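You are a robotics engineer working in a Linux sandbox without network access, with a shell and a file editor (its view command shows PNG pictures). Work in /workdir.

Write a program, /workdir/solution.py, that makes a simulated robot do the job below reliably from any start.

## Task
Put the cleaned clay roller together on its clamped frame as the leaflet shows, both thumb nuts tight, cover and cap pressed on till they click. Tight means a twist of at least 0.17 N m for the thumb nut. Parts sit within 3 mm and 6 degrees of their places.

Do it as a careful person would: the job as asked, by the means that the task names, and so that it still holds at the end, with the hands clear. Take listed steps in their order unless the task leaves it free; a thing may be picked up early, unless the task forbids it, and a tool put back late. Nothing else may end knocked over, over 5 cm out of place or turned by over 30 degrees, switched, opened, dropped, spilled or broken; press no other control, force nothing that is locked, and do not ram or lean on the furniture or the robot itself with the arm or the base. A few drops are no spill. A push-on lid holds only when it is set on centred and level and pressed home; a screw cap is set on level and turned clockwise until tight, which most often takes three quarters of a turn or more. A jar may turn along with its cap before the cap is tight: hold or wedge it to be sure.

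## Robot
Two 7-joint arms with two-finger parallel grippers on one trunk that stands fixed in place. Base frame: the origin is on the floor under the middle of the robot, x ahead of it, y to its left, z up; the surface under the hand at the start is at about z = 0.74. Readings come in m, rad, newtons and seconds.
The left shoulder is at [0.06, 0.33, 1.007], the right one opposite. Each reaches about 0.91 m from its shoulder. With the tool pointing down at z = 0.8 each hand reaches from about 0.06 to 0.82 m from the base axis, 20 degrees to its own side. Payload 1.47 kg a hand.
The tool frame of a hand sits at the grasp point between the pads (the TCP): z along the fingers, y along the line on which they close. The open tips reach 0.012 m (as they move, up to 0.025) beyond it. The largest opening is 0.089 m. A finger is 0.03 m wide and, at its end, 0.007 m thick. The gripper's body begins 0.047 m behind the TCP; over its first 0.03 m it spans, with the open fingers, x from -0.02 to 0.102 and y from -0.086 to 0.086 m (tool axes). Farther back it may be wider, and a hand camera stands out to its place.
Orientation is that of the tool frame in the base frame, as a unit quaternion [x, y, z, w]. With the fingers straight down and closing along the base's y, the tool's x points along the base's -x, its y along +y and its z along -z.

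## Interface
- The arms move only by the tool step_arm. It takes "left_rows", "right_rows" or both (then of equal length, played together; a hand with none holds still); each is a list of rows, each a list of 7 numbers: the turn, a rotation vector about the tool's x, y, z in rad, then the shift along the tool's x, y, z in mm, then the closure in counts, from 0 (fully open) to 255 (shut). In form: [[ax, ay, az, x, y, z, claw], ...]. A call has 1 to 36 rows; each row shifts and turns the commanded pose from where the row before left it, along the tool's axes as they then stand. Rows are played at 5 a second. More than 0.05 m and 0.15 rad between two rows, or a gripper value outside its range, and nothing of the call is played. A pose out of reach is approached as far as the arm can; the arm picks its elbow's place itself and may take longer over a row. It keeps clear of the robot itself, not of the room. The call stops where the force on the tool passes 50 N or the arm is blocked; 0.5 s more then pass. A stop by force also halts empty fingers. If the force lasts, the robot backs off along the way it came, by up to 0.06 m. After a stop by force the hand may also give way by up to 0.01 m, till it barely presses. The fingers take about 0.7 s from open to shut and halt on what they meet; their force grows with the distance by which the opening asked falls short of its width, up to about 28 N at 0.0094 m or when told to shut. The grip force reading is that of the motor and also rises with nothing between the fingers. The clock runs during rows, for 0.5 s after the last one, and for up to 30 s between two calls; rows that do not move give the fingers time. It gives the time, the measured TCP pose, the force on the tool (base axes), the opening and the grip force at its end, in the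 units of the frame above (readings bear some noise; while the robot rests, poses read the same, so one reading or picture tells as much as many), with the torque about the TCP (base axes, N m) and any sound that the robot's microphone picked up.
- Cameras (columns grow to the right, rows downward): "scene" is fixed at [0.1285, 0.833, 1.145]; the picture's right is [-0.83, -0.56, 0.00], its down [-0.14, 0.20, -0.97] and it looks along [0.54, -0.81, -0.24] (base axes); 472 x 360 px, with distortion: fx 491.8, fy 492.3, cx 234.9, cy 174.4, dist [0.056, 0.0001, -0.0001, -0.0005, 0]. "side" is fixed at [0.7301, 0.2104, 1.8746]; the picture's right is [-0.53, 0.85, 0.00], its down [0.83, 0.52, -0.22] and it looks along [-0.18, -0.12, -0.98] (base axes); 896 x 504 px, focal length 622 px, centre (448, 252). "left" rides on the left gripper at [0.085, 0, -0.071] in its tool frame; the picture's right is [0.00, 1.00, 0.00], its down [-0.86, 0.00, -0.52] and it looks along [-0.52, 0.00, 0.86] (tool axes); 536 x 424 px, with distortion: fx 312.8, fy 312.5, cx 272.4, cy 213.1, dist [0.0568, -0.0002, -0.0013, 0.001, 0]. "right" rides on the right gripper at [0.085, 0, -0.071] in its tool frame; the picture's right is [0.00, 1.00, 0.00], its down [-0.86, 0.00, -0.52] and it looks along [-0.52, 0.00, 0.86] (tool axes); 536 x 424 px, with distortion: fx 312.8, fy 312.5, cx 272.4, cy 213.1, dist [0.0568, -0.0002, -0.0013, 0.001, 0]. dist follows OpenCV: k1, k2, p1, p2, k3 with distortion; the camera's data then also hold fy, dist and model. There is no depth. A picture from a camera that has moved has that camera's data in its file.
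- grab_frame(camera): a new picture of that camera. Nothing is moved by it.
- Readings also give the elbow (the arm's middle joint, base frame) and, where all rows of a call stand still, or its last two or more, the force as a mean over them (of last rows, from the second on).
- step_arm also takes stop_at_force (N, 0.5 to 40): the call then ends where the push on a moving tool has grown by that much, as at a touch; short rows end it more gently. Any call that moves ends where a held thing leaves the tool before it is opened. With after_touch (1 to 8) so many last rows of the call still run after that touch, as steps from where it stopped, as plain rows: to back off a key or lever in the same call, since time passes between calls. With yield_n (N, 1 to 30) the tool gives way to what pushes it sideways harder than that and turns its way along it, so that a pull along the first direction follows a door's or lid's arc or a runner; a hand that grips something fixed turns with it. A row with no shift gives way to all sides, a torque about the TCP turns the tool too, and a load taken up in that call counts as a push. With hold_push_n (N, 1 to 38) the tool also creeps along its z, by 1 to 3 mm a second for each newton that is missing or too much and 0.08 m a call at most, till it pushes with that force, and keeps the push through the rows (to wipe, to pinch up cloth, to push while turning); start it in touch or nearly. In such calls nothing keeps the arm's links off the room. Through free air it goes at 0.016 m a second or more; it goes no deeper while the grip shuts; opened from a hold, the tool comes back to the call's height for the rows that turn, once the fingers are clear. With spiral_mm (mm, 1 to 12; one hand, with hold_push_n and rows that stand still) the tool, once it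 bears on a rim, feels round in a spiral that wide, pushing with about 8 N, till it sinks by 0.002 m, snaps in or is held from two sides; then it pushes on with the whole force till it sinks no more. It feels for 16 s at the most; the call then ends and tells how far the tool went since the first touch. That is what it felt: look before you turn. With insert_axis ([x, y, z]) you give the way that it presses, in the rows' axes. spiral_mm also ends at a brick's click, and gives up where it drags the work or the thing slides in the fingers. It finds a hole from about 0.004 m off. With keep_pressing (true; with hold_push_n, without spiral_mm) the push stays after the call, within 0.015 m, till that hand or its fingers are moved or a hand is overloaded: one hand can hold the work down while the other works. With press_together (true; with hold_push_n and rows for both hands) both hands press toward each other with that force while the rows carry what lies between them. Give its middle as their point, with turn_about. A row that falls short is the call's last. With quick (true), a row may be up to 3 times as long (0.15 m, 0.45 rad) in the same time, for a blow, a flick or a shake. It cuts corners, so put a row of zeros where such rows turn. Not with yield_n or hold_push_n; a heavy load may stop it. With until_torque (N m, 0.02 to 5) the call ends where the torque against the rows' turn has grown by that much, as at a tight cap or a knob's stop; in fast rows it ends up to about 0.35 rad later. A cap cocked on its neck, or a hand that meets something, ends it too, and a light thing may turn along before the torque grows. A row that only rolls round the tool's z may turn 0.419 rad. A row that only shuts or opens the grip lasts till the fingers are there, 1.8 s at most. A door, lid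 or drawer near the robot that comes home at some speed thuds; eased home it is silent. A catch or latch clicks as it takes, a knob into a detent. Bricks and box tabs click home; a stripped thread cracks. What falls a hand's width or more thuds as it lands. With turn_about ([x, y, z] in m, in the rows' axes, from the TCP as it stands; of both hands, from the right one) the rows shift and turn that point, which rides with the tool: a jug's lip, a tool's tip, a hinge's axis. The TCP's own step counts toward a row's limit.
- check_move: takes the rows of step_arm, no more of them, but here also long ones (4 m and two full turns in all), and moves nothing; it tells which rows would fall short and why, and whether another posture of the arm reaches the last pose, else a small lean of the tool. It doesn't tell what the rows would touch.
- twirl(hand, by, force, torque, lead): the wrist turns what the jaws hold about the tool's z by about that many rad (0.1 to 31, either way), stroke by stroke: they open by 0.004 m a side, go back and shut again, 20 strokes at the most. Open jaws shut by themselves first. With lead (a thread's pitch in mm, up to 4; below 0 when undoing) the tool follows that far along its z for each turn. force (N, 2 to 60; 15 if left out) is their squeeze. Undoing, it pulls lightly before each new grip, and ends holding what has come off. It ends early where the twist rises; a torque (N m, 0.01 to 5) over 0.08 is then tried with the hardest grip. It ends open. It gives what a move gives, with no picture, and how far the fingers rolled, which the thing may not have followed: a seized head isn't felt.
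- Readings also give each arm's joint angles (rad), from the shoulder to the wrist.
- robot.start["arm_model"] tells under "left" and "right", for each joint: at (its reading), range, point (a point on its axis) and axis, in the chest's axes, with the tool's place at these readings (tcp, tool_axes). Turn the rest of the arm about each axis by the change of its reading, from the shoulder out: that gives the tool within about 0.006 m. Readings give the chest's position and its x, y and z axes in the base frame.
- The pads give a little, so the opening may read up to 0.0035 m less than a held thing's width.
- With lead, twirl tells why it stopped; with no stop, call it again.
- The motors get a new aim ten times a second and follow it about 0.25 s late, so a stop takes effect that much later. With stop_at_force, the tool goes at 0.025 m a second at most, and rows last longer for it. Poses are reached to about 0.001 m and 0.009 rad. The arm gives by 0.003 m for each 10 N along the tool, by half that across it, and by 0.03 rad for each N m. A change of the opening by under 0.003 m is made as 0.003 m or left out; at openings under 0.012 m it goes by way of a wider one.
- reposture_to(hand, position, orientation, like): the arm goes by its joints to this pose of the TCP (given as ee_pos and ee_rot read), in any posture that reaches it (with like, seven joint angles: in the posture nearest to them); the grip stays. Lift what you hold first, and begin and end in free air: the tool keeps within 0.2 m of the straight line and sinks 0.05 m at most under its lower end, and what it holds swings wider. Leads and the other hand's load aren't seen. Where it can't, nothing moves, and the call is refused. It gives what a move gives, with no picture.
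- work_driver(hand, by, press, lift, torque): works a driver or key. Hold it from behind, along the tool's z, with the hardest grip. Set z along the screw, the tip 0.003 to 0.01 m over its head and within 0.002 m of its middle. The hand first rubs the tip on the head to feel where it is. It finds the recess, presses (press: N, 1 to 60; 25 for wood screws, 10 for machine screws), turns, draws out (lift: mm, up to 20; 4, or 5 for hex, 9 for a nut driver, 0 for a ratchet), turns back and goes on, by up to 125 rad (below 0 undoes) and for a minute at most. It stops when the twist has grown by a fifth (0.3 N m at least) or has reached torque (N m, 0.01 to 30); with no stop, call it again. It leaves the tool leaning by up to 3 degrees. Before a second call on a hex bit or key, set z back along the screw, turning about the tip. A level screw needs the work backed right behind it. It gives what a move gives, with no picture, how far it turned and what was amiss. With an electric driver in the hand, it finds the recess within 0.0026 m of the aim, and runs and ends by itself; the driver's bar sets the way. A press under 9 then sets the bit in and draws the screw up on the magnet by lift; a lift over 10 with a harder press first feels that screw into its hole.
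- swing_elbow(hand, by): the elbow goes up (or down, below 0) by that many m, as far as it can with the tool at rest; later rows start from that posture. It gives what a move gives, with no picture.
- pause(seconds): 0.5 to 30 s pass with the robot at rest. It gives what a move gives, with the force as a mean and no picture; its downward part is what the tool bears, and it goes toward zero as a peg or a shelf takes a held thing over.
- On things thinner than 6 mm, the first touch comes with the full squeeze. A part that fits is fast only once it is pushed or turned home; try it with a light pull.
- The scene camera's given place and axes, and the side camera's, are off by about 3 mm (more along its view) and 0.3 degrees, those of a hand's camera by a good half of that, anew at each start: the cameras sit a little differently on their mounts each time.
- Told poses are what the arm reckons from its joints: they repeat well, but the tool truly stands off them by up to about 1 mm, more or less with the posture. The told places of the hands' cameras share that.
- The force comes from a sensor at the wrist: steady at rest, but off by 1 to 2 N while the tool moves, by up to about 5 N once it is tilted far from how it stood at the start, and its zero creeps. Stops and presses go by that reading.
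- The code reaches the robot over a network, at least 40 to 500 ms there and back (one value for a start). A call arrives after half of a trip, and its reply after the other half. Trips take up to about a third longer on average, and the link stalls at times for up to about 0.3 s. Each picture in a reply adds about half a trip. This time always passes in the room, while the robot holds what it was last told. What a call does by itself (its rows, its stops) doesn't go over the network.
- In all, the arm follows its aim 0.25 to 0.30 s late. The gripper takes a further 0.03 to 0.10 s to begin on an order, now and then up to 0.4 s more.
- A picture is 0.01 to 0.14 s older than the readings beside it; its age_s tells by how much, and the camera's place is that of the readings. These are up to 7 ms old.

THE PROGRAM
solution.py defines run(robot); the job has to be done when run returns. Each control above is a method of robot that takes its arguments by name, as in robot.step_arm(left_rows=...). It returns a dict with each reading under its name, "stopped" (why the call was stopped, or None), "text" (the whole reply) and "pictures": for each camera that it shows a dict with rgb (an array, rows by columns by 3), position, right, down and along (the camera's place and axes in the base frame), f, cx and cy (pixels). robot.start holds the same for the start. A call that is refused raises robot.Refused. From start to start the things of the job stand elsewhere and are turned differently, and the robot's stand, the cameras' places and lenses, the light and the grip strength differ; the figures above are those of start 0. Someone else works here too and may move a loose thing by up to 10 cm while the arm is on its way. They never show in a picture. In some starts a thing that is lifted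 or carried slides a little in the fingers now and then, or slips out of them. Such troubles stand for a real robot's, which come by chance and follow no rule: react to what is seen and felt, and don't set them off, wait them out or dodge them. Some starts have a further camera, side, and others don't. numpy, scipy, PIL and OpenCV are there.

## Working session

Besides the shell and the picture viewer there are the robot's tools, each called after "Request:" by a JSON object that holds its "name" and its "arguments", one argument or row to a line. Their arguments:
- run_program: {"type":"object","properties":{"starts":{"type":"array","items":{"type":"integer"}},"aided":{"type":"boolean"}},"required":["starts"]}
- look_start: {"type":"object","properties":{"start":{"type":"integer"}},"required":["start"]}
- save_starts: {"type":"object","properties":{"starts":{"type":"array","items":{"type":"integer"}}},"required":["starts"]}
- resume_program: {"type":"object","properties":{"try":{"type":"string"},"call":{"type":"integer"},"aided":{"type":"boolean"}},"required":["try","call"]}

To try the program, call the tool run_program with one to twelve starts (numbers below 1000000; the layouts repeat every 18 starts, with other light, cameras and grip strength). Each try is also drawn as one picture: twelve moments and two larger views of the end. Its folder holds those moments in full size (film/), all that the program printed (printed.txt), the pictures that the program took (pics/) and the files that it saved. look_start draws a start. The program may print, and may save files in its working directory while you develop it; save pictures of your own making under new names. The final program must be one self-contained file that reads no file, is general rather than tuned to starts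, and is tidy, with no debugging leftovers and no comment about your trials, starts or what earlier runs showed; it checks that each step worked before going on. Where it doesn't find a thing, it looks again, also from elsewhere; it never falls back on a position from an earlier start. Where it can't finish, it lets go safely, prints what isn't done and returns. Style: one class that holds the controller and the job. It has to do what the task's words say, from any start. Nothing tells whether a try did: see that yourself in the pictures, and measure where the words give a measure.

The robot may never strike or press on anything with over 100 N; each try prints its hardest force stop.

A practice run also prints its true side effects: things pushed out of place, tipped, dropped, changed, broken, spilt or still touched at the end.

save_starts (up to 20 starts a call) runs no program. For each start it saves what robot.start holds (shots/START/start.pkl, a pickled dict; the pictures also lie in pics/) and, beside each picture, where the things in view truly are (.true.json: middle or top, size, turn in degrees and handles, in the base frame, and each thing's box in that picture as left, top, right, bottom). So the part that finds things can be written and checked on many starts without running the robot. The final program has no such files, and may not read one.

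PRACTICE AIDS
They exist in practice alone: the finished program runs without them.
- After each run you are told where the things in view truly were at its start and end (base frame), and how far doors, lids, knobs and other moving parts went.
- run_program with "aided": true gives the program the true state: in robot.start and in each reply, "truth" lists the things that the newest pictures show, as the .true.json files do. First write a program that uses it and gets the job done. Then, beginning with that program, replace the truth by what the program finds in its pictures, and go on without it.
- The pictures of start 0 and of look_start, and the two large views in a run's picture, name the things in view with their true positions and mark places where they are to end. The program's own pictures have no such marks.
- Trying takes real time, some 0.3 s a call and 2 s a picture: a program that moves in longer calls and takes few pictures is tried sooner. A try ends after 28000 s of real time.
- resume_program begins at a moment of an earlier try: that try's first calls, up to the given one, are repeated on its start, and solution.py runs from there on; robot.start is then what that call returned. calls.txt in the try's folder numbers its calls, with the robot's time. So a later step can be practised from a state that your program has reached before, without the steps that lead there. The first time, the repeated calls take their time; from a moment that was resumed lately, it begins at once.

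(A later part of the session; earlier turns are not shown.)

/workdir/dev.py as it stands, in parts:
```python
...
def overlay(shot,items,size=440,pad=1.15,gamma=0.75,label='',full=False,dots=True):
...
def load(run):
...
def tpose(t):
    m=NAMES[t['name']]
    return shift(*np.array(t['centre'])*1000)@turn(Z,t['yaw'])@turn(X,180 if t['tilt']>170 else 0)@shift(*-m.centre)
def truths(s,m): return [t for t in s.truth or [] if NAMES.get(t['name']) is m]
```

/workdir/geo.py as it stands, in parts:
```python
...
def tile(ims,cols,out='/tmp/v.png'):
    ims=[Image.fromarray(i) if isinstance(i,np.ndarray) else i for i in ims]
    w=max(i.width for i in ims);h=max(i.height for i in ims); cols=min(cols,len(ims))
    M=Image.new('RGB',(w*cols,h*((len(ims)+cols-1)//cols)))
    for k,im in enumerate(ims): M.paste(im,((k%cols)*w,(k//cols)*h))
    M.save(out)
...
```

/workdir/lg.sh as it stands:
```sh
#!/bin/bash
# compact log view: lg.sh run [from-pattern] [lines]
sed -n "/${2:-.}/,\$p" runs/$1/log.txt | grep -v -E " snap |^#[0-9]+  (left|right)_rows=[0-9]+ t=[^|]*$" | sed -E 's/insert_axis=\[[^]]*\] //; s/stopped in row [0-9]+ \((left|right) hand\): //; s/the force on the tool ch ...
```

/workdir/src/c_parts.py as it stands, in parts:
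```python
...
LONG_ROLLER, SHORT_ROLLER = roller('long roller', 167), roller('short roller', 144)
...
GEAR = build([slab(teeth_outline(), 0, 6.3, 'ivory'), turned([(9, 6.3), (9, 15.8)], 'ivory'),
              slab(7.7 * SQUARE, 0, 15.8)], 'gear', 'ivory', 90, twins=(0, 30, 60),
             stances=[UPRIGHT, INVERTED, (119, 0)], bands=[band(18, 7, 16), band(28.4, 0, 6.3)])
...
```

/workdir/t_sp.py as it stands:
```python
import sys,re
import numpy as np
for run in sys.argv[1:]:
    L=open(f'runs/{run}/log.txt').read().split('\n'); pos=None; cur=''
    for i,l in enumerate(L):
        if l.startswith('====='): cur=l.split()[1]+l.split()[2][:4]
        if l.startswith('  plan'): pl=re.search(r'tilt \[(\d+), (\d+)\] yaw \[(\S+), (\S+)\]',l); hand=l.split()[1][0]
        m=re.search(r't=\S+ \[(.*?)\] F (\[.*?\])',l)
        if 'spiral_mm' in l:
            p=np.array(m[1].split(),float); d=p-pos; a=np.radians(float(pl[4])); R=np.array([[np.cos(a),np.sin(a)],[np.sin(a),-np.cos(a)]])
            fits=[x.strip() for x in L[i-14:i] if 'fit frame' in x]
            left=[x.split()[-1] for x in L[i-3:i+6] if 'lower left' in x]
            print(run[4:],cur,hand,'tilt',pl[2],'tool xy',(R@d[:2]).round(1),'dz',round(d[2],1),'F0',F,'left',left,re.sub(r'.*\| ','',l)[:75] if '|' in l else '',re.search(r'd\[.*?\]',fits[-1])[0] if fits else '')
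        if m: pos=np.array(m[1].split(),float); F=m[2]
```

```bash
cd /workdir && grep -n "snap" runs/016_start3/log.txt | grep short | head; cat > t_v1.py <<'E'
from dev import *
S=load('016_start3')
ks=[k for k,s in enumerate(S) if s.tag=='short roller'][:5]
ims=[]
for k in ks[1:5]:
    t=truths(S[k],SHORT_ROLLER)[0]; print(k,t)
    P=tpose(t)
    ims.append(overlay(S[k],[(SHORT_ROLLER,P)],size=700,label=str(k),full=True))
tile(ims,2)
E
OMP_NUM_THREADS=1 python3 t_v1.py
```

```text
176:#125 snap 25 left short roller
180:#127 snap 26 left short roller
194:#138 snap 27 left short roller
199:#142 snap 28 left short roller
210:#148 snap 29 left short roller
222:#153 snap 30 left short roller
26 {'name': 'short roller', 'centre': [0.599, 0.291, 0.818], 'size': [0.022, 0.022, 0.144], 'yaw': -60.0, 'tilt': 0, 'foot_top_z': [0.746, 0.89]}
27 {'name': 'short roller', 'centre': [0.599, 0.291, 0.818], 'size': [0.022, 0.022, 0.144], 'yaw': -60.0, 'tilt': 0, 'foot_top_z': [0.746, 0.89]}
28 {'name': 'short roller', 'centre': [0.658, -0.058, 1.021], 'size': [0.022, 0.022, 0.144], 'yaw': -75.0, 'tilt': 1, 'foot_top_z': [0.949, 1.094]}
29 {'name': 'short roller', 'centre': [0.658, -0.056, 0.835], 'size': [0.022, 0.022, 0.144], 'yaw': -77.0, 'tilt': 0, 'foot_top_z': [0.763, 0.907]}
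```

View /tmp/v.png

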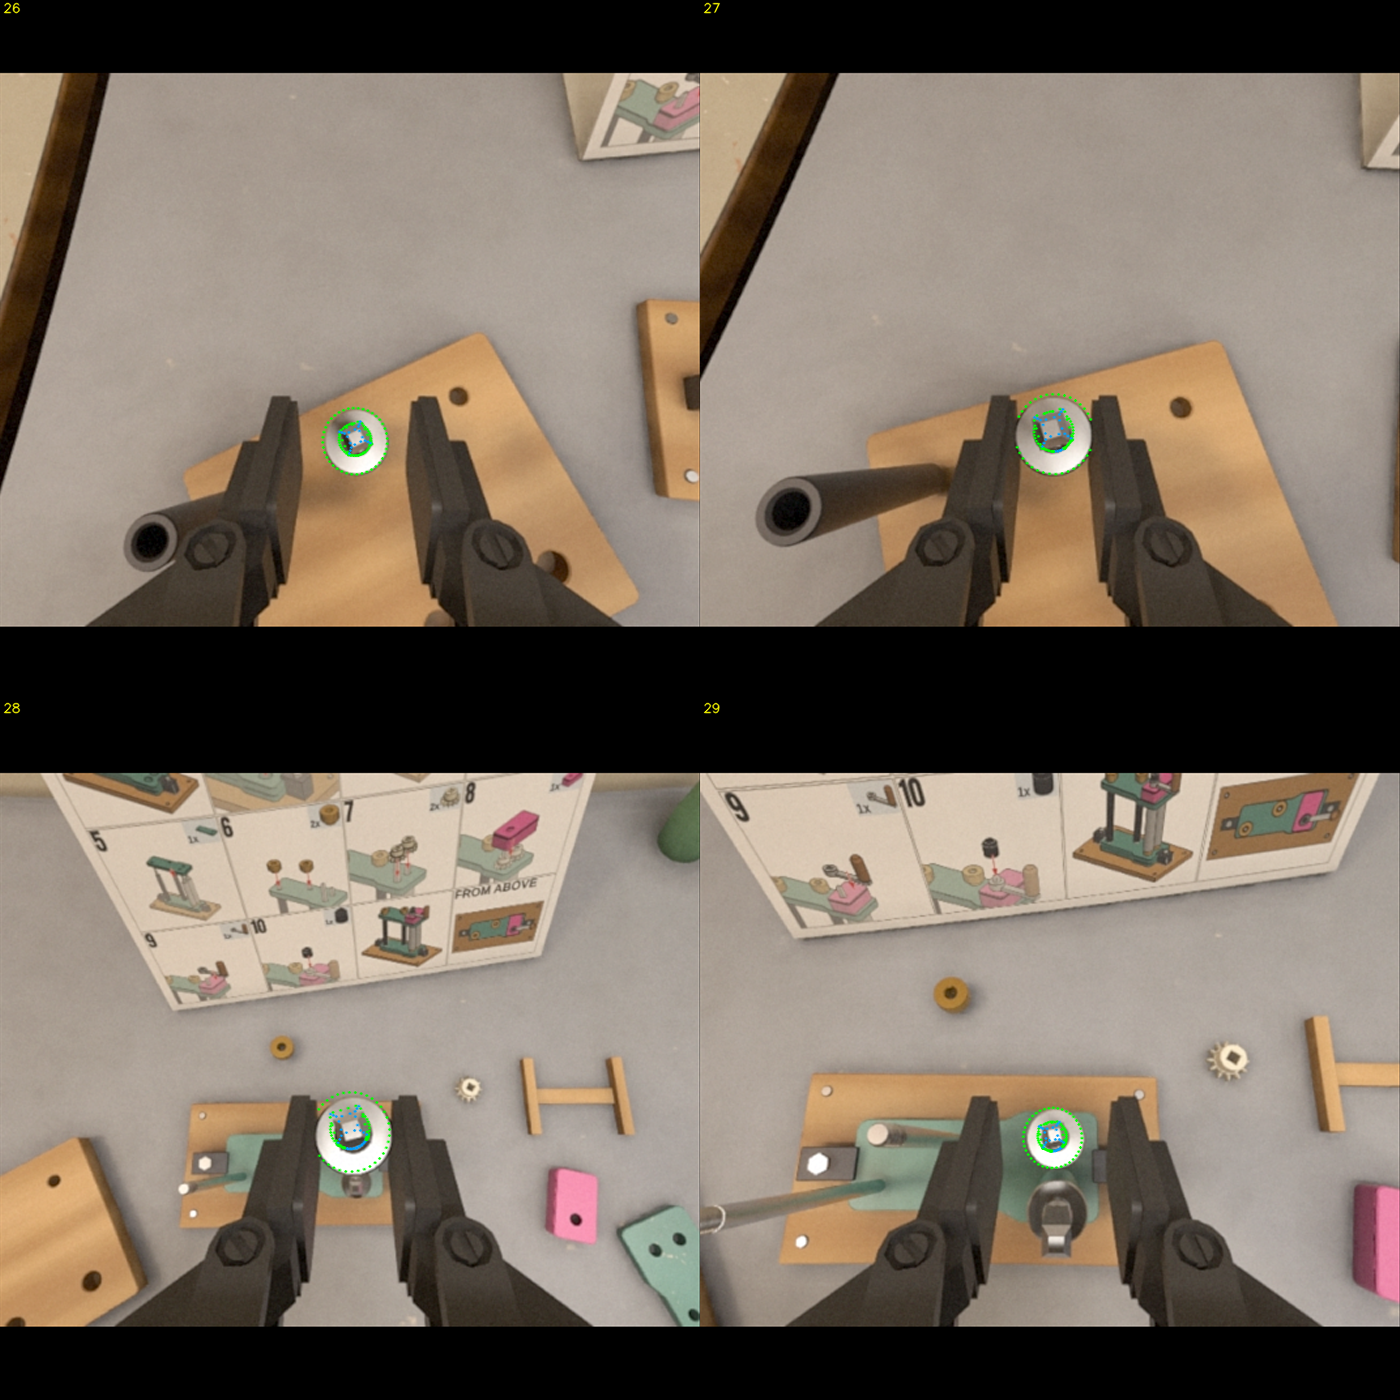

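```bash
cd /workdir && ./lg.sh 016_start10 "===== 9" 200 | grep -v examine | head -75
```

```text
===== 9 gear loose t 1020.0
 plan right 1.2 final w 18 tilt [0, 0] yaw [62, 15] 0s
 recheck ERR [ 0.37 1. -0.12] yaw 0.3 lean 0.1 true tilt 0 foot 0
#335 r8 saf=7 t=1038.8 [ 486.6 -125.3 798.4] F [-0.5, -0.8, 0.2] w 27.5
 recheck ERR [ 0.3 0.8 -0.11] yaw 0.1 lean 0.1 true tilt 0 foot 0
#338 r10 saf=7.0 t=1043.9 [ 487.5 -125.5 773.9] F [-0.5, -0.8, 0.2] w 27.5
 lower left 0.4
 fit gear 0.57 d[ 0.02 0.04 -0.09] w[-0.02 -0.3 0.55]
 inhand ERR [0.13 0.41 0.05] yaw 0.5 lean 0.7 true tilt 0 foot 0
 fit gear 0.46 d[ 0.84 -0.08 -1.05] w[-0.02 -0.8 -1.32]
 fit gear 0.39 d[-0.31 -0.16 -1.63] w[-0.02 0.43 -1.61]
 inhand ERR [-0.41 0.05 -1.7 ] yaw -0.1 lean 0.8 true tilt 1 foot 212
 fit frame 0.59 d[ 0.44 -0.12 -0. ] w[ 0.06 -0.03 0.23]
#350 r18 saf=7.0 t=1064.1 [629.4 -7.8 958.1] F [-0.9, -0.8, -0.1] w 17.9 | TOUCH
 lower left 36.3
#351 r3 hold_push_n=12 spiral_mm=3 t=1085.1 [628.3 -9. 924.3] F [-4.4, 5.6, 7.9] w 17.9 | the right tool went since the first touch: [-0.0006, -0.0016, -0.0007]
#352 r4 saf=7.0 t=1086.7 [628.4 -8.9 924.2] F [-5.9, 4.7, 11.6] w 17.9
 lower left 2.4
 fit gear 0.55 d[-0.41 0.45 0.68] w[-0.54 -0.12 -1.79]
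 fit gear 0.54 d[ 0.58 0.6 -1.49] w[-0.41 0.11 -1.54]
 fit gear 0.28 d[ 0.15 0.2 -0.02] w[ 0.21 0.19 -1.16]
 fit gear 0.19 d[-0.15 -0.02 0.46] w[-0.05 -0.08 1.37]
 seated True [0.37 0.39 0.68] [ 50.21 -12.57 151.31] yaw 178.6 lean 0.5 ERR [0.74 1.05 0.32] yaw 0.5 lean 0.5 true tilt 0 foot 151
===== 10 gear loose t 1090.9
 plan right 2.1 final w 18 tilt [15, 15] yaw [118, 0] 2s
 recheck ERR [ 0.2 1.04 -0.17] yaw -0.1 lean 0.1 true tilt 0 foot 0
#360 r8 saf=7 t=1104.5 [ 569.4 -197.3 800.1] F [-0.9, -0.6, 0.5] w 28.8
 recheck ERR [ 0.5 1.15 -0.16] yaw 0.1 lean 0.0 true tilt 0 foot 0
#363 r10 saf=7.0 t=1109.5 [ 570.2 -196.7 775.6] F [-1.1, -0.5, 0.6] w 28.8
 lower left 0.2
 fit gear 0.59 d[-0.8 0.11 -0.11] w[ 0.03 -1.81 -0.05]
 inhand ERR [0.08 0.13 0.32] yaw 0.0 lean 2.0 true tilt 1 foot 0
 fit gear 0.38 d[ 0.1 -0.25 0.43] w[-0. 0.15 -2.34]
 fit gear 0.35 d[-0.59 -0.63 -0.54] w[-0.06 -0.36 -2.28]
 inhand ERR [0.65 0.66 0.07] yaw 15.4 lean 0.2 true tilt 3 foot 189
 fit frame 0.64 d[ 0.41 -0.33 -0.02] w[0.01 0.02 0.05]
#371 r11 saf=7.0 t=1126.0 [656.3 -6.2 938.1] F [-1.2, -0.7, 1.6] w 17.6 | TOUCH
 lower left 16.1
#372 r3 hold_push_n=12 spiral_mm=3 t=1136.4 [654.7 -8.1 930.4] F [-0.4, 0.3, 2.0] w 17.6 | the right tool went since the first touch: [-0.0014, -0.0018, -0.0076] it sank and bears again, or is held from two sides
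#373 r6 saf=7.0 t=1138.1 [655. -7.8 930.4] F [-1.2, -0.3, 1.8] w 17.6 | TOUCH
 lower left 8.4
#374 r36 hold_push_n=6 t=1146.1 [655.4 -7.5 927.6] F [-1.3, 0.1, 5.5] w 17.6
#375 r5 saf=7.0 t=1147.9 [655.5 -6.9 925.6] F [-0.9, -0.5, 8.6] w 17.6
 lower left 3.6
 fit gear 0.14 d[ 0.46 -0.27 -0.35] w[-0.17 -0.12 -0.53]
 fit gear 0.17 d[-0.26 -1.05 0.49] w[ 0.05 -0.13 -0.57]
 fit gear 0.19 d[-0.09 0.27 0.24] w[-0. -0.19 1.62]
 fit gear 0.22 d[-0.14 -0.13 0.49] w[-0.19 -0.09 1.47]
 seated False [ 0.12 -0.22 16.49] [ 50.78 12.55 167.13] yaw 16.7 lean 0.2 ERR [ -0.11 1.42 -15.9 ] yaw 14.6 lean 0.2 true tilt 1 foot 183
 !! install the gear is not home
===== 10 gear loose t 1152.2
 plan left 2.0 final w 18 tilt [15, 15] yaw [2, 0] 1s
 !! recheck the gear is not where it was seen
===== 10 gear lost t 1167.5
 found gear [ 532.35 -656.54 740. ] ERR [ -2.63 -11.52 -236.1 ] yaw 29.0 lean 0.2 true tilt 14 foot 233
 plan right 2.1 final w 18 tilt [15, 15] yaw [12, 0] 0s
 !! recheck the gear lies otherwise than planned
===== 10 gear loose t 1402.9
 plan right 3.3 stop [447.97 11.97 756.49] lean 126 w 28.4 tilt [15, 39] yaw [83, 45] 16s
 !! recheck the gear is not where it was seen
===== 10 gear lost t 1427.3
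 found gear [ 540.8 -653.85 740.01] ERR [ 6.79 2.14 -18.09] yaw -33.3 lean 0.1 true tilt 0 foot 18
 plan right 2.1 final w 18 tilt [15, 15] yaw [-128, 0] 1s
 recheck ERR [ 2.36 2.49 -18.09] yaw -26.9 lean 0.1 true tilt 0 foot 18
#471 r8 saf=7 t=1478.6 [ 537.5 -653. 800.1] F [-0.5, -1.3, 0.2] w 27.2
 !! recheck the gear lies otherwise than planned
===== 10 gear loose t 1478.6
 plan right 10.6 stop [452.5 20.36 746.71] lean 29 w 28.4 tilt [63, 16] yaw [-21, 90] 58s
```

```bash
cd /workdir && ./lg.sh 016_start5 "===== 12" 200 | grep -v examine | head -40;  ./lg.sh 016_start17 "===== 12" 300 | grep -v examine | head -100; python3 t_sp.py 016_start{0,2,3,4,5,10,17} | cut -c1-200
```

```text
===== 12 crank loose t 1093.4
 plan right 1.1 final w 17.8 tilt [0, 0] yaw [42, 45] 0s
 recheck ERR [1.22 0.64 0.57] yaw 0.7 lean 0.3 true tilt 0 foot 0
#372 r8 saf=7 t=1106.6 [ 420.2 -342.4 810.7] F [0.2, -0.5, -0.9] w 26.8
 recheck ERR [1.66 0.58 0.78] yaw 0.7 lean 0.4 true tilt 0 foot 0
#377 r10 saf=7.0 t=1114.9 [ 421.6 -342. 787.1] F [0.0, -0.8, -0.7] w 26.8
 lower left 1.0
 fit crank 0.50 d[0. 0.1 0.07] w[0.26 1.34 0.1 ]
 inhand ERR [ 1.63 -0.29 -0.1 ] yaw 0.6 lean 1.0 true tilt 0 foot 0
 fit crank 0.59 d[-0.12 -0.19 0.13] w[-0.44 -1.22 -0.4 ]
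 fit crank 0.59 d[-0.62 -0.21 0.55] w[-0.5 -1.16 -0.61]
 inhand ERR [0.65 0.77 0.66] yaw 0.1 lean 1.4 true tilt 1 foot 212
 fit frame 0.66 d[ 0.82 2.07 -0.08] w[ 0.03 0. -0.33]
#387 r11 saf=7.0 t=1131.0 [ 534.7 -108.9 969.6] F [-0.2, -1.4, -1.0] w 18.0 | TOUCH
 lower left 15.5
#388 r3 hold_push_n=12 spiral_mm=3 t=1140.0 [ 532. -112.3 898.2] F [-0.5, -0.9, 5.5] w 17.5 | the right tool went since the first touch: [-0.0036, -0.0025, -0.0687]
#389 r20 saf=7.0 t=1144.9 [ 531.8 -113.8 950.3] F [0.1, -1.2, -1.6] w 17.5
 lower left -3.8
#390 r1 t=1146.1 [ 531.8 -113.8 950.2] F [0.3, -1.1, -1.2] w 28.3 | heard: thud
#391 r9 t=1148.7 [ 531.9 -113.9 985.4] F [0.4, -0.8, -1.0] w 28.8 | heard: thud, thud, thud
 fit crank 0.07 d[ 1.46 -0.77 -1.51] w[-0.16 -0.42 2.81]
 fit crank 0.05 d[-0.39 -1.25 0.51] w[-0.16 0.12 1.95]
 fit crank 0.06 d[-0.13 -1.26 -0.22] w[-0.45 -0.03 1.35]
 fit crank 0.03 d[-0.27 0.48 0.24] w[0.09 0.05 0.23]
 seated False [ 0.86 0.31 -1.59] [ 47.79 -11.45 170.6 ] yaw 2.5 lean 0.5 ERR [ 195.59 -165.69 924.43] yaw 24.7 lean 0.4 true tilt 150 foot -770
 !! install the crank is not home
===== 12 crank loose t 1148.7
 plan right 1.1 final w 17.8 tilt [0, 0] yaw [123, 120] 0s
 !! recheck the crank is not where it was seen
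===== 12 crank lost t 1155.3
 found crank [534.98 219.84 770.81] ERR [170.76 111.64 763.05] yaw 15.6 lean 86.5 true tilt 150 foot -770
 plan right 6.3 final w 17.8 tilt [58, 30] yaw [-31, -15] 111s
 !! recheck the crank lies otherwise than planned
===== 12 crank loose t 1225.2
 plan right 4.2 stop [384.5 19.71 742.58] lean 16 w 17.8 tilt [28, 60] yaw [173, -53] 5s
 !! recheck the crank lies otherwise than planned
===== 12 crank loose t 1244.2
 !! plan the crank is out of reach
===== 12 crank loose t 1244.2
 !! plan the crank is out of reach
===== 12 crank loose t 1471.7
 plan right 1.7 final w 17.8 tilt [0, 0] yaw [25, -60] 2s
 recheck ERR [0.63 0.83 0.43] yaw -0.8 lean 0.2 true tilt 0 foot 0
#504 r8 saf=7 t=1491.5 [574.5 -96.9 802.9] F [0.0, 0.5, 0.2] w 28.1
 recheck ERR [2.14 5.32 0.34] yaw -11.2 lean 0.5 true tilt 0 foot 0
#508 r10 saf=7.0 t=1499.7 [573.4 -97.3 777.4] F [0.0, 0.2, 0.4] w 28.1
 lower left -0.3
 fit crank 0.52 d[ 1.2 -0.01 -0.37] w[ 0.15 -1.41 1.21]
 inhand ERR [ 1.18 4.43 -0.3 ] yaw -9.6 lean 1.6 true tilt 0 foot 0
 fit crank 0.57 d[ 0.65 0.13 -0.46] w[ 0.14 0.79 -5.48]
 fit crank 0.57 d[0.45 0.05 0.4 ] w[ 0.18 -0.31 -1.47]
 inhand ERR [ 7. 1.04 -0.51] yaw -15.1 lean 0.5 true tilt 1 foot 212
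 fit frame 0.55 d[ 2.27 -3.53 -0.1 ] w[-0.01 0. 0.03]
#520 r11 saf=7.0 t=1522.0 [635.5 -12.3 948.2] F [0.1, 0.2, -0.3] w 18.0
 lower left 0.6
#521 r1 t=1523.7 [635.6 -12.2 948.3] F [0.1, 0.3, -0.1] w 28.4 | heard: thud, thud
 fit crank 0.06 d[-0.7 -0.74 -0.59] w[ 0.38 -0.39 -2.65]
 fit crank 0.04 d[-0.22 0.53 0.89] w[-0.16 -0.08 -0.11]
 fit crank 0.05 d[-0.01 0.4 1.26] w[-0.39 -1.21 1.08]
 fit crank 0.05 d[-1.61 -0.14 1.33] w[0.11 0.55 1.9 ]
 seated False [ 0.63 0.68 -0.41] [ 50.73 -8.42 172.41] yaw -2.9 lean 0.5 ERR [103.72 34.55 184.66] yaw -21.7 lean 0.6 true tilt 90 foot -1
 !! install the crank is not home
===== 12 crank loose t 1526.3
 plan right 2.3 final w 17.8 tilt [1, 0] yaw [27, 30] 0s
 !! recheck the crank lies otherwise than planned
===== 12 crank loose t 1534.0
 plan left 1.1 stop [518.23 -16.1 749.49] lean 90 w 17.8 tilt [2, 0] yaw [-161, 90] 20s
 recheck ERR [-3.56 0.5 0.62] yaw 0.8 lean 92.8 true tilt 90 foot -1
#535 r8 saf=7 t=1580.0 [539.4 -41.8 799.4] F [1.0, -0.5, -0.5] w 27.3
 recheck ERR [-2.94 0.82 1.69] yaw 0.4 lean 90.6 true tilt 90 foot -1
#541 r10 saf=7.0 t=1591.8 [542.3 -45.6 770.4] F [0.0, -0.3, -0.3] w 27.3
 lower left -0.3
 fit crank 0.30 d[1. 1.06 0.17] w[-3.35 0.15 0.55]
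 inhand ERR [-0.71 0.94 0.74] yaw 0.4 lean 88.8 true tilt 90 foot -1
 fit crank 0.51 d[1.09 1.18 0.46] w[-3.49 2.42 0.36]
 fit crank 0.44 d[-0.13 0.91 0.97] w[-1.94 -0.37 0.29]
 inhand ERR [-1.21 1.61 -1.14] yaw 1.4 lean 92.8 true tilt 91 foot 40
#555 r11 saf=4 t=1622.9 [462. -39.7 771.7] F [0.7, -0.8, -0.3] w 17.7 | TOUCH
 lower left 2.8
===== 12 crank loose t 1626.8
 plan right 5.4 final w 17.8 tilt [30, 60] yaw [90, -180] 1s
#561 reposture_to t=1638.1 [ 429.9 620. 1060. ] F [0.5, -0.6, -0.6] w 27.5 q [-33, -2, -5, 104, 0, 78, 0]
 recheck ERR [0.03 1.45 1.06] yaw 0.2 lean 89.4 true tilt 90 foot -1
#565 r8 saf=7 t=1650.5 [465. -48.1 797.4] F [-0.1, 0.2, 0.1] w 28.4
 recheck ERR [0.06 0.89 3.04] yaw 0.2 lean 87.0 true tilt 90 foot -1
#571 r10 saf=7.0 t=1661.9 [462. -47.4 772.5] F [-0.2, 0.4, 0.2] w 28.4
 lower left 0.4
 fit crank 0.37 d[-0.09 0.1 0.05] w[ 0.67 -1.44 0.09]
 inhand ERR [ 0.67 -0. 4.58] yaw -0.6 lean 86.6 true tilt 90 foot -1
 fit crank 0.53 d[ 0.31 0.04 -0.03] w[-0.06 -0.39 -0.71]
 fit crank 0.54 d[-0.25 -0.23 0.34] w[-0.06 0.53 0.66]
 inhand ERR [-3.09 0.45 0.14] yaw 8.1 lean 0.5 true tilt 3 foot 213
 fit frame 0.61 d[-0.68 -2.63 -0.27] w[ 0.01 -0.01 -0.02]
#584 r11 saf=7.0 t=1686.7 [609. -10.9 960.7] F [-0.2, -0.5, 0.4] w 18.0 | TOUCH
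 lower left 18.8
#585 r3 hold_push_n=12 spiral_mm=3 t=1693.6 [608.7 -14.1 945.6] F [0.1, -1.0, 4.3] w 18.8 | the right tool went since the first touch: [-0.0002, -0.0035, -0.0148] it sank and bears again, or is held from two sides
#586 r5 saf=7.0 t=1695.5 [608.8 -14.4 944.5] F [-0.5, -1.5, 7.7] w 18.8
 lower left 2.6
#587 r1 t=1698.0 [608.5 -14.3 945.2] F [0.2, -0.2, 0.1] w 28.1 | heard: thud
 fit crank 0.14 d[0.75 0.09 0.05] w[ 0.43 -0.22 2.96]
 fit crank 0.12 d[-0.14 0.13 -0.04] w[1.52 0.18 0.1 ]
 fit crank 0.21 d[ 0.43 0.13 -0.39] w[-0.18 0.1 -1.59]
 fit crank 0.10 d[-0.72 0.12 -0.08] w[1.21 0.26 2.14]
 seated False [-0.05 1.14 7.52] [ 49.15 -10.97 180.16] yaw -1.9 lean 0.2 ERR [ 28.8 233.3 192.65] yaw -71.7 lean 0.2 true tilt 90 foot -1
 !! install the crank is not home
===== 12 crank loose t 1700.7
 plan right 1.6 final w 17.8 tilt [15, 15] yaw [88, 90] 0s
 !! recheck the crank lies otherwise than planned
===== 12 crank loose t 1710.6
 plan right 5.6 stop [464.77 -31.69 742.58] lean 16 w 17.8 tilt [31, 44] yaw [-112, -90] 3s
 !! recheck the crank lies otherwise than planned
===== 12 crank loose t 1728.3
 plan right 3.1 stop [464.77 -31.69 742.58] lean 16 w 17.8 tilt [20, 44] yaw [-109, -90] 5s
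 recheck ERR [-0.5 -1.81 1.47] yaw -0.8 lean 87.6 true tilt 90 foot -1
#603 r9 saf=7 t=1743.3 [ 622.5 -240.8 796.6] F [0.0, 0.3, 0.1] w 28.1
 recheck ERR [-0.14 -0.39 0.26] yaw 0.0 lean 89.5 true tilt 90 foot -1
#607 r10 saf=7.0 t=1750.1 [ 623. -240.2 769.7] F [-0.1, 0.2, -0.1] w 28.1
 lower left 0.1
 fit crank 0.54 d[ 0.38 -0.18 -0.4 ] w[ 0.6 0.15 -0.23]
 inhand ERR [ 0.73 -1.66 0.89] yaw -0.2 lean 89.2 true tilt 90 foot -1
 fit crank 0.58 d[-0.07 0.09 -0.64] w[0.11 0.3 0.26]
 fit crank 0.57 d[ 0.89 0.13 -1.44] w[0.04 0.35 0.37]
 inhand ERR [ 0.02 -0.13 0.22] yaw 0.1 lean 15.6 true tilt 17 foot 45
#618 r11 saf=4 t=1770.6 [519.5 -22.3 783.3] F [0.3, -0.1, 0.1] w 18.0 | TOUCH
 lower left 1.8
===== 12 crank loose t 1774.5
 plan right 1.7 final w 17.8 tilt [0, 0] yaw [60, -30] 2s
 !! recheck the crank lies otherwise than planned
===== 12 crank loose t 1787.3
 plan right 1.7 final w 17.8 tilt [0, 0] yaw [73, -15] 2s
 recheck ERR [0.46 1.78 0.43] yaw -1.1 lean 0.1 true tilt 0 foot 0
#630 r8 saf=7 t=1799.0 [520. -30.5 803.2] F [0.2, 0.3, 0.1] w 28.7
 recheck ERR [0.47 1.21 0.48] yaw -1.0 lean 0.2 true tilt 0 foot 0
#636 r10 saf=7.0 t=1810.6 [520. -30.4 778. ] F [0.3, 0.3, 0.0] w 28.7
 lower left -0.2
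 fit crank 0.45 d[-1.02 0.15 0.03] w[-0.12 0.12 0.72]
 inhand ERR [1.35 1.55 0.87] yaw -0.7 lean 0.3 true tilt 0 foot 0
 fit crank 0.56 d[0.45 0.1 0.02] w[ 0.17 -0.16 -0.29]
 fit crank 0.54 d[0.47 0.07 1.56] w[ 0.25 2.15 -0.39]
 inhand ERR [ 1.59 -1.17 0.61] yaw -0.2 lean 0.2 true tilt 1 foot 213
start4 6side r tilt 0 tool xy [-0.1 -0.3] dz -9.5 F0 [-1.1, -0.3, -2.2] left ['14.5', '5.0'] the right tool went since the first touch: [-0.0004, -0.0004, -0.0001] stop d[ 0.15 -0.54 -0.21]
start5 0bush l tilt 0 tool xy [ 1.2 -2.1] dz -10.0 F0 [-0.2, -0.1, 0.3] left ['12.0', '1.9'] the left tool went since the first touch: [-0.0014, 0.0026, -0.01] stopped  d[ 0.32  0.15 -0.3 ]
start5 6side r tilt 0 tool xy [1.4 1.5] dz -24.6 F0 [-0.4, -0.3, -2.6] left ['29.6', '5.0'] the right tool went since the first touch: [-0.0018, -0.0015, -0.025] stopp d[ 0.92  1.68 -0.05]
start5 9gear l tilt 0 tool xy [-2.4 -1.8] dz -34.6 F0 [0.4, -0.7, -1.3] left ['37.3', '2.7'] the left tool went since the first touch: [-0.0021, 0.0014, -0.0004] stoppe d[1.23 1.73 0.09]
start5 10gear r tilt 0 tool xy [-1.   0.5] dz -11.6 F0 [-1.6, -1.3, -0.2] left ['14.2', '2.6'] the right tool went since the first touch: [-0.0011, -0.0006, -0.0116] stop d[-0.1   0.61 -0.1 ]
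start5 12cran r tilt 0 tool xy [-4.3  0.5] dz -71.4 F0 [-0.2, -1.4, -1.0] left ['15.5', '-3.8'] the right tool went since the first touch: [-0.0036, -0.0025, -0.0687] d[ 0.82  2.07 -0.08]
start10 0bush r tilt 0 tool xy [2.5 0.3] dz -10.3 F0 [-0.1, -0.1, 0.0] left ['11.9', '1.6'] the right tool went since the first touch: [0.0013, 0.0016, -0.0023] stoppe d[ 0.33 -0.65 -0.44]
start10 6side r tilt 15 tool xy [-0.3 -0.5] dz -23.2 F0 [-0.8, -0.9, -2.5] left ['29.0', '5.8'] the right tool went since the first touch: [-0.0005, -0.0001, -0.0103] stop d[-0.05  0.17 -0.02]
start10 7thum l tilt 0 tool xy [ 0.4 -1.1] dz -5.3 F0 [-0.6, -0.1, -0.5] left ['7.8', '2.5'] the left tool went since the first touch: [-0.0005, 0.0001, -0.0006] stoppe d[0.04 0.58 0.06]
start10 8thum l tilt 0 tool xy [-0.1 -1.3] dz -5.5 F0 [-0.4, 0.0, -0.6] left ['7.8', '2.3'] the left tool went since the first touch: [-0.0006, 0.0002, -0.001] stopped d[ 0.35  0.96 -0.04]
start10 9gear r tilt 0 tool xy [-1.4  0.9] dz -33.8 F0 [-0.9, -0.8, -0.1] left ['36.3', '2.4'] the right tool went since the first touch: [-0.0006, -0.0016, -0.0007] d[ 0.44 -0.12 -0.  ]
start10 10gear r tilt 15 tool xy [-1.6  1.9] dz -7.7 F0 [-1.2, -0.7, 1.6] left ['16.1', '8.4', '3.6'] the right tool went since the first touch: [-0.0014, -0.0018, -0.0076] stop d[ 0.41 -0.33 -0.02]
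start17 0bush l tilt 15 tool xy [ 2.5 -1.3] dz -9.5 F0 [-0.1, 0.4, 0.8] left ['13.7', '4.2'] the left tool went since the first touch: [0.0004, 0.0029, -0.0093] stopped d[ 0.97  0.57 -0.31]
start17 1bush r tilt 30 tool xy [-0.6 -3. ] dz -9.4 F0 [0.0, -0.3, 0.2] left ['12.0', '2.6'] the right tool went since the first touch: [-0.0004, -0.0035, -0.0095] stop d[-0.2  -1.68 -0.79]
start17 6side r tilt 30 tool xy [-4.5 -0.4] dz -26.4 F0 [0.0, -0.4, -1.4] left ['31.2', '4.8'] the right tool went since the first touch: [0.0003, -0.0046, -0.0263] stopp d[0. 0. 0.]
start17 8thum l tilt 0 tool xy [-2.4  0.4] dz -6.7 F0 [0.7, -0.8, 0.1] left ['9.2', '2.5'] the left tool went since the first touch: [0.0002, -0.0021, -0.0066] stoppe d[ 0.98  3.95 -0.  ]
start17 9gear r tilt 15 tool xy [-1.   1.1] dz -35.8 F0 [-0.7, -0.8, 0.2] left ['37.6', '1.8'] the right tool went since the first touch: [-0.0015, -0.0012, -0.0366] stop d[ 2.72 -1.31 -0.05]
start17 12cran r tilt 60 tool xy [ 0.3 -3.2] dz -15.1 F0 [-0.2, -0.5, 0.4] left ['18.8', '2.6'] the right tool went since the first touch: [-0.0002, -0.0035, -0.0148] stop d[-0.68 -2.63 -0.27]
start17 12cran r tilt 0 tool xy [0.2 2.7] dz -15.3 F0 [-1.2, -2.2, 0.2] left ['16.4', '0.9'] the right tool went since the first touch: [-0.0008, -0.0024, -0.002] d[ 2.82 -1.52 -0.03]
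```

```bash
cd /workdir && grep -n -A14 "^#375" runs/016_start10/log.txt | cut -c1-220; cat > t_v1.py <<'E'
from dev import *
S=load('016_start10')
ks=[k for k,s in enumerate(S) if s.tag=='gear'][5:11]
ims=[]
for k in ks[2:6]:
    print(k,truths(S[k],GEAR))
    im=cv2.resize(S[k].raw[130:380,130:420],None,fx=2.4,fy=2.4,interpolation=cv2.INTER_CUBIC); ims.append(im)
tile(ims,2)
E
OMP_NUM_THREADS=1 python3 t_v1.py
```

```text
589:#375  right_rows=5 stop_at_force=7.0 t=1147.9 [655.5  -6.9 925.6] F [-0.9, -0.5, 8.6] T [0.0, -0.01, 0.01] w 17.6
590-  lower left 3.6
591-#376  right_rows=1 t=1149.5 [655.3  -7.  925.5] F [-0.9, -0.2, 0.9] T [0.02, -0.09, 0.0] w 27.5
592-#377  right_rows=9 t=1152.2 [655.2  -7.9 953.2] F [-1.1, -0.3, 0.9] T [0.04, -0.11, 0.01] w 28.5
593-#378 snap 72 right gear
594-      fit gear 0.14 d[ 0.46 -0.27 -0.35] w[-0.17 -0.12 -0.53]
595-      fit gear 0.17 d[-0.26 -1.05  0.49] w[ 0.05 -0.13 -0.57]
596-      fit gear 0.19 d[-0.09  0.27  0.24] w[-0.   -0.19  1.62]
597-      fit gear 0.22 d[-0.14 -0.13  0.49] w[-0.19 -0.09  1.47]
598-  seated False [ 0.12 -0.22 16.49] [ 50.78  12.55 167.13] yaw 16.7 lean 0.2 ERR [ -0.11   1.42 -15.9 ] yaw 14.6 lean 0.2 true tilt 1 foot 183
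599-  !! install the gear is not home
600-===== 10 gear loose t 1152.2
601-  plan left 2.0 final w 18 tilt [15, 15] yaw [2, 0] 1s
602-#379  left_rows=1 t=1154.7 [ 430.6  620.8 1059. ] F [-0.3, -0.1, 0.0] T [0.0, -0.04, 0.0] w 26.9
603-#381  right_rows=27 t=1161.2 [ 431.  -620.6 1058.6] F [-0.6, -0.8, 0.2] T [0.11, -0.09, 0.0] w 28.5 q [-34, -1, -4, 103, 0, 78, 0]
70 [{'name': 'roller gear', 'centre': [0.57, -0.196, 0.748], 'size': [0.029, 0.029, 0.016], 'yaw': 43.0, 'tilt': 1, 'foot_top_z': [0.74, 0.756]}, {'name': 'roller gear', 'centre': [0.632, -0.007, 0.899], 'size': [0.029, 0.029, 0.016], 'yaw': -92.0, 'tilt': 0, 'foot_top_z': [0.891, 0.907]}]
71 [{'name': 'roller gear', 'centre': [0.658, -0.007, 0.938], 'size': [0.029, 0.029, 0.016], 'yaw': -93.0, 'tilt': 3, 'foot_top_z': [0.929, 0.947]}, {'name': 'roller gear', 'centre': [0.632, -0.007, 0.899], 'size': [0.029, 0.029, 0.016], 'yaw': -92.0, 'tilt': 0, 'foot_top_z': [0.891, 0.907]}]
72 [{'name': 'roller gear', 'centre': [0.658, -0.008, 0.931], 'size': [0.029, 0.029, 0.016], 'yaw': -88.0, 'tilt': 1, 'foot_top_z': [0.923, 0.939]}, {'name': 'roller gear', 'centre': [0.633, -0.006, 0.899], 'size': [0.029, 0.029, 0.016], 'yaw': -76.0, 'tilt': 0, 'foot_top_z': [0.891, 0.907]}]
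73 [{'name': 'roller gear', 'centre': [0.428, -0.618, 1.036], 'size': [0.029, 0.029, 0.016], 'yaw': -130.0, 'tilt': 17, 'foot_top_z': [1.025, 1.048]}, {'name': 'roller gear', 'centre': [0.633, -0.006, 0.899], 'size': [0.029, 0.029, 0.016], 'yaw': -76.0, 'tilt': 0, 'foot_top_z': [0.891, 0.907]}]
```

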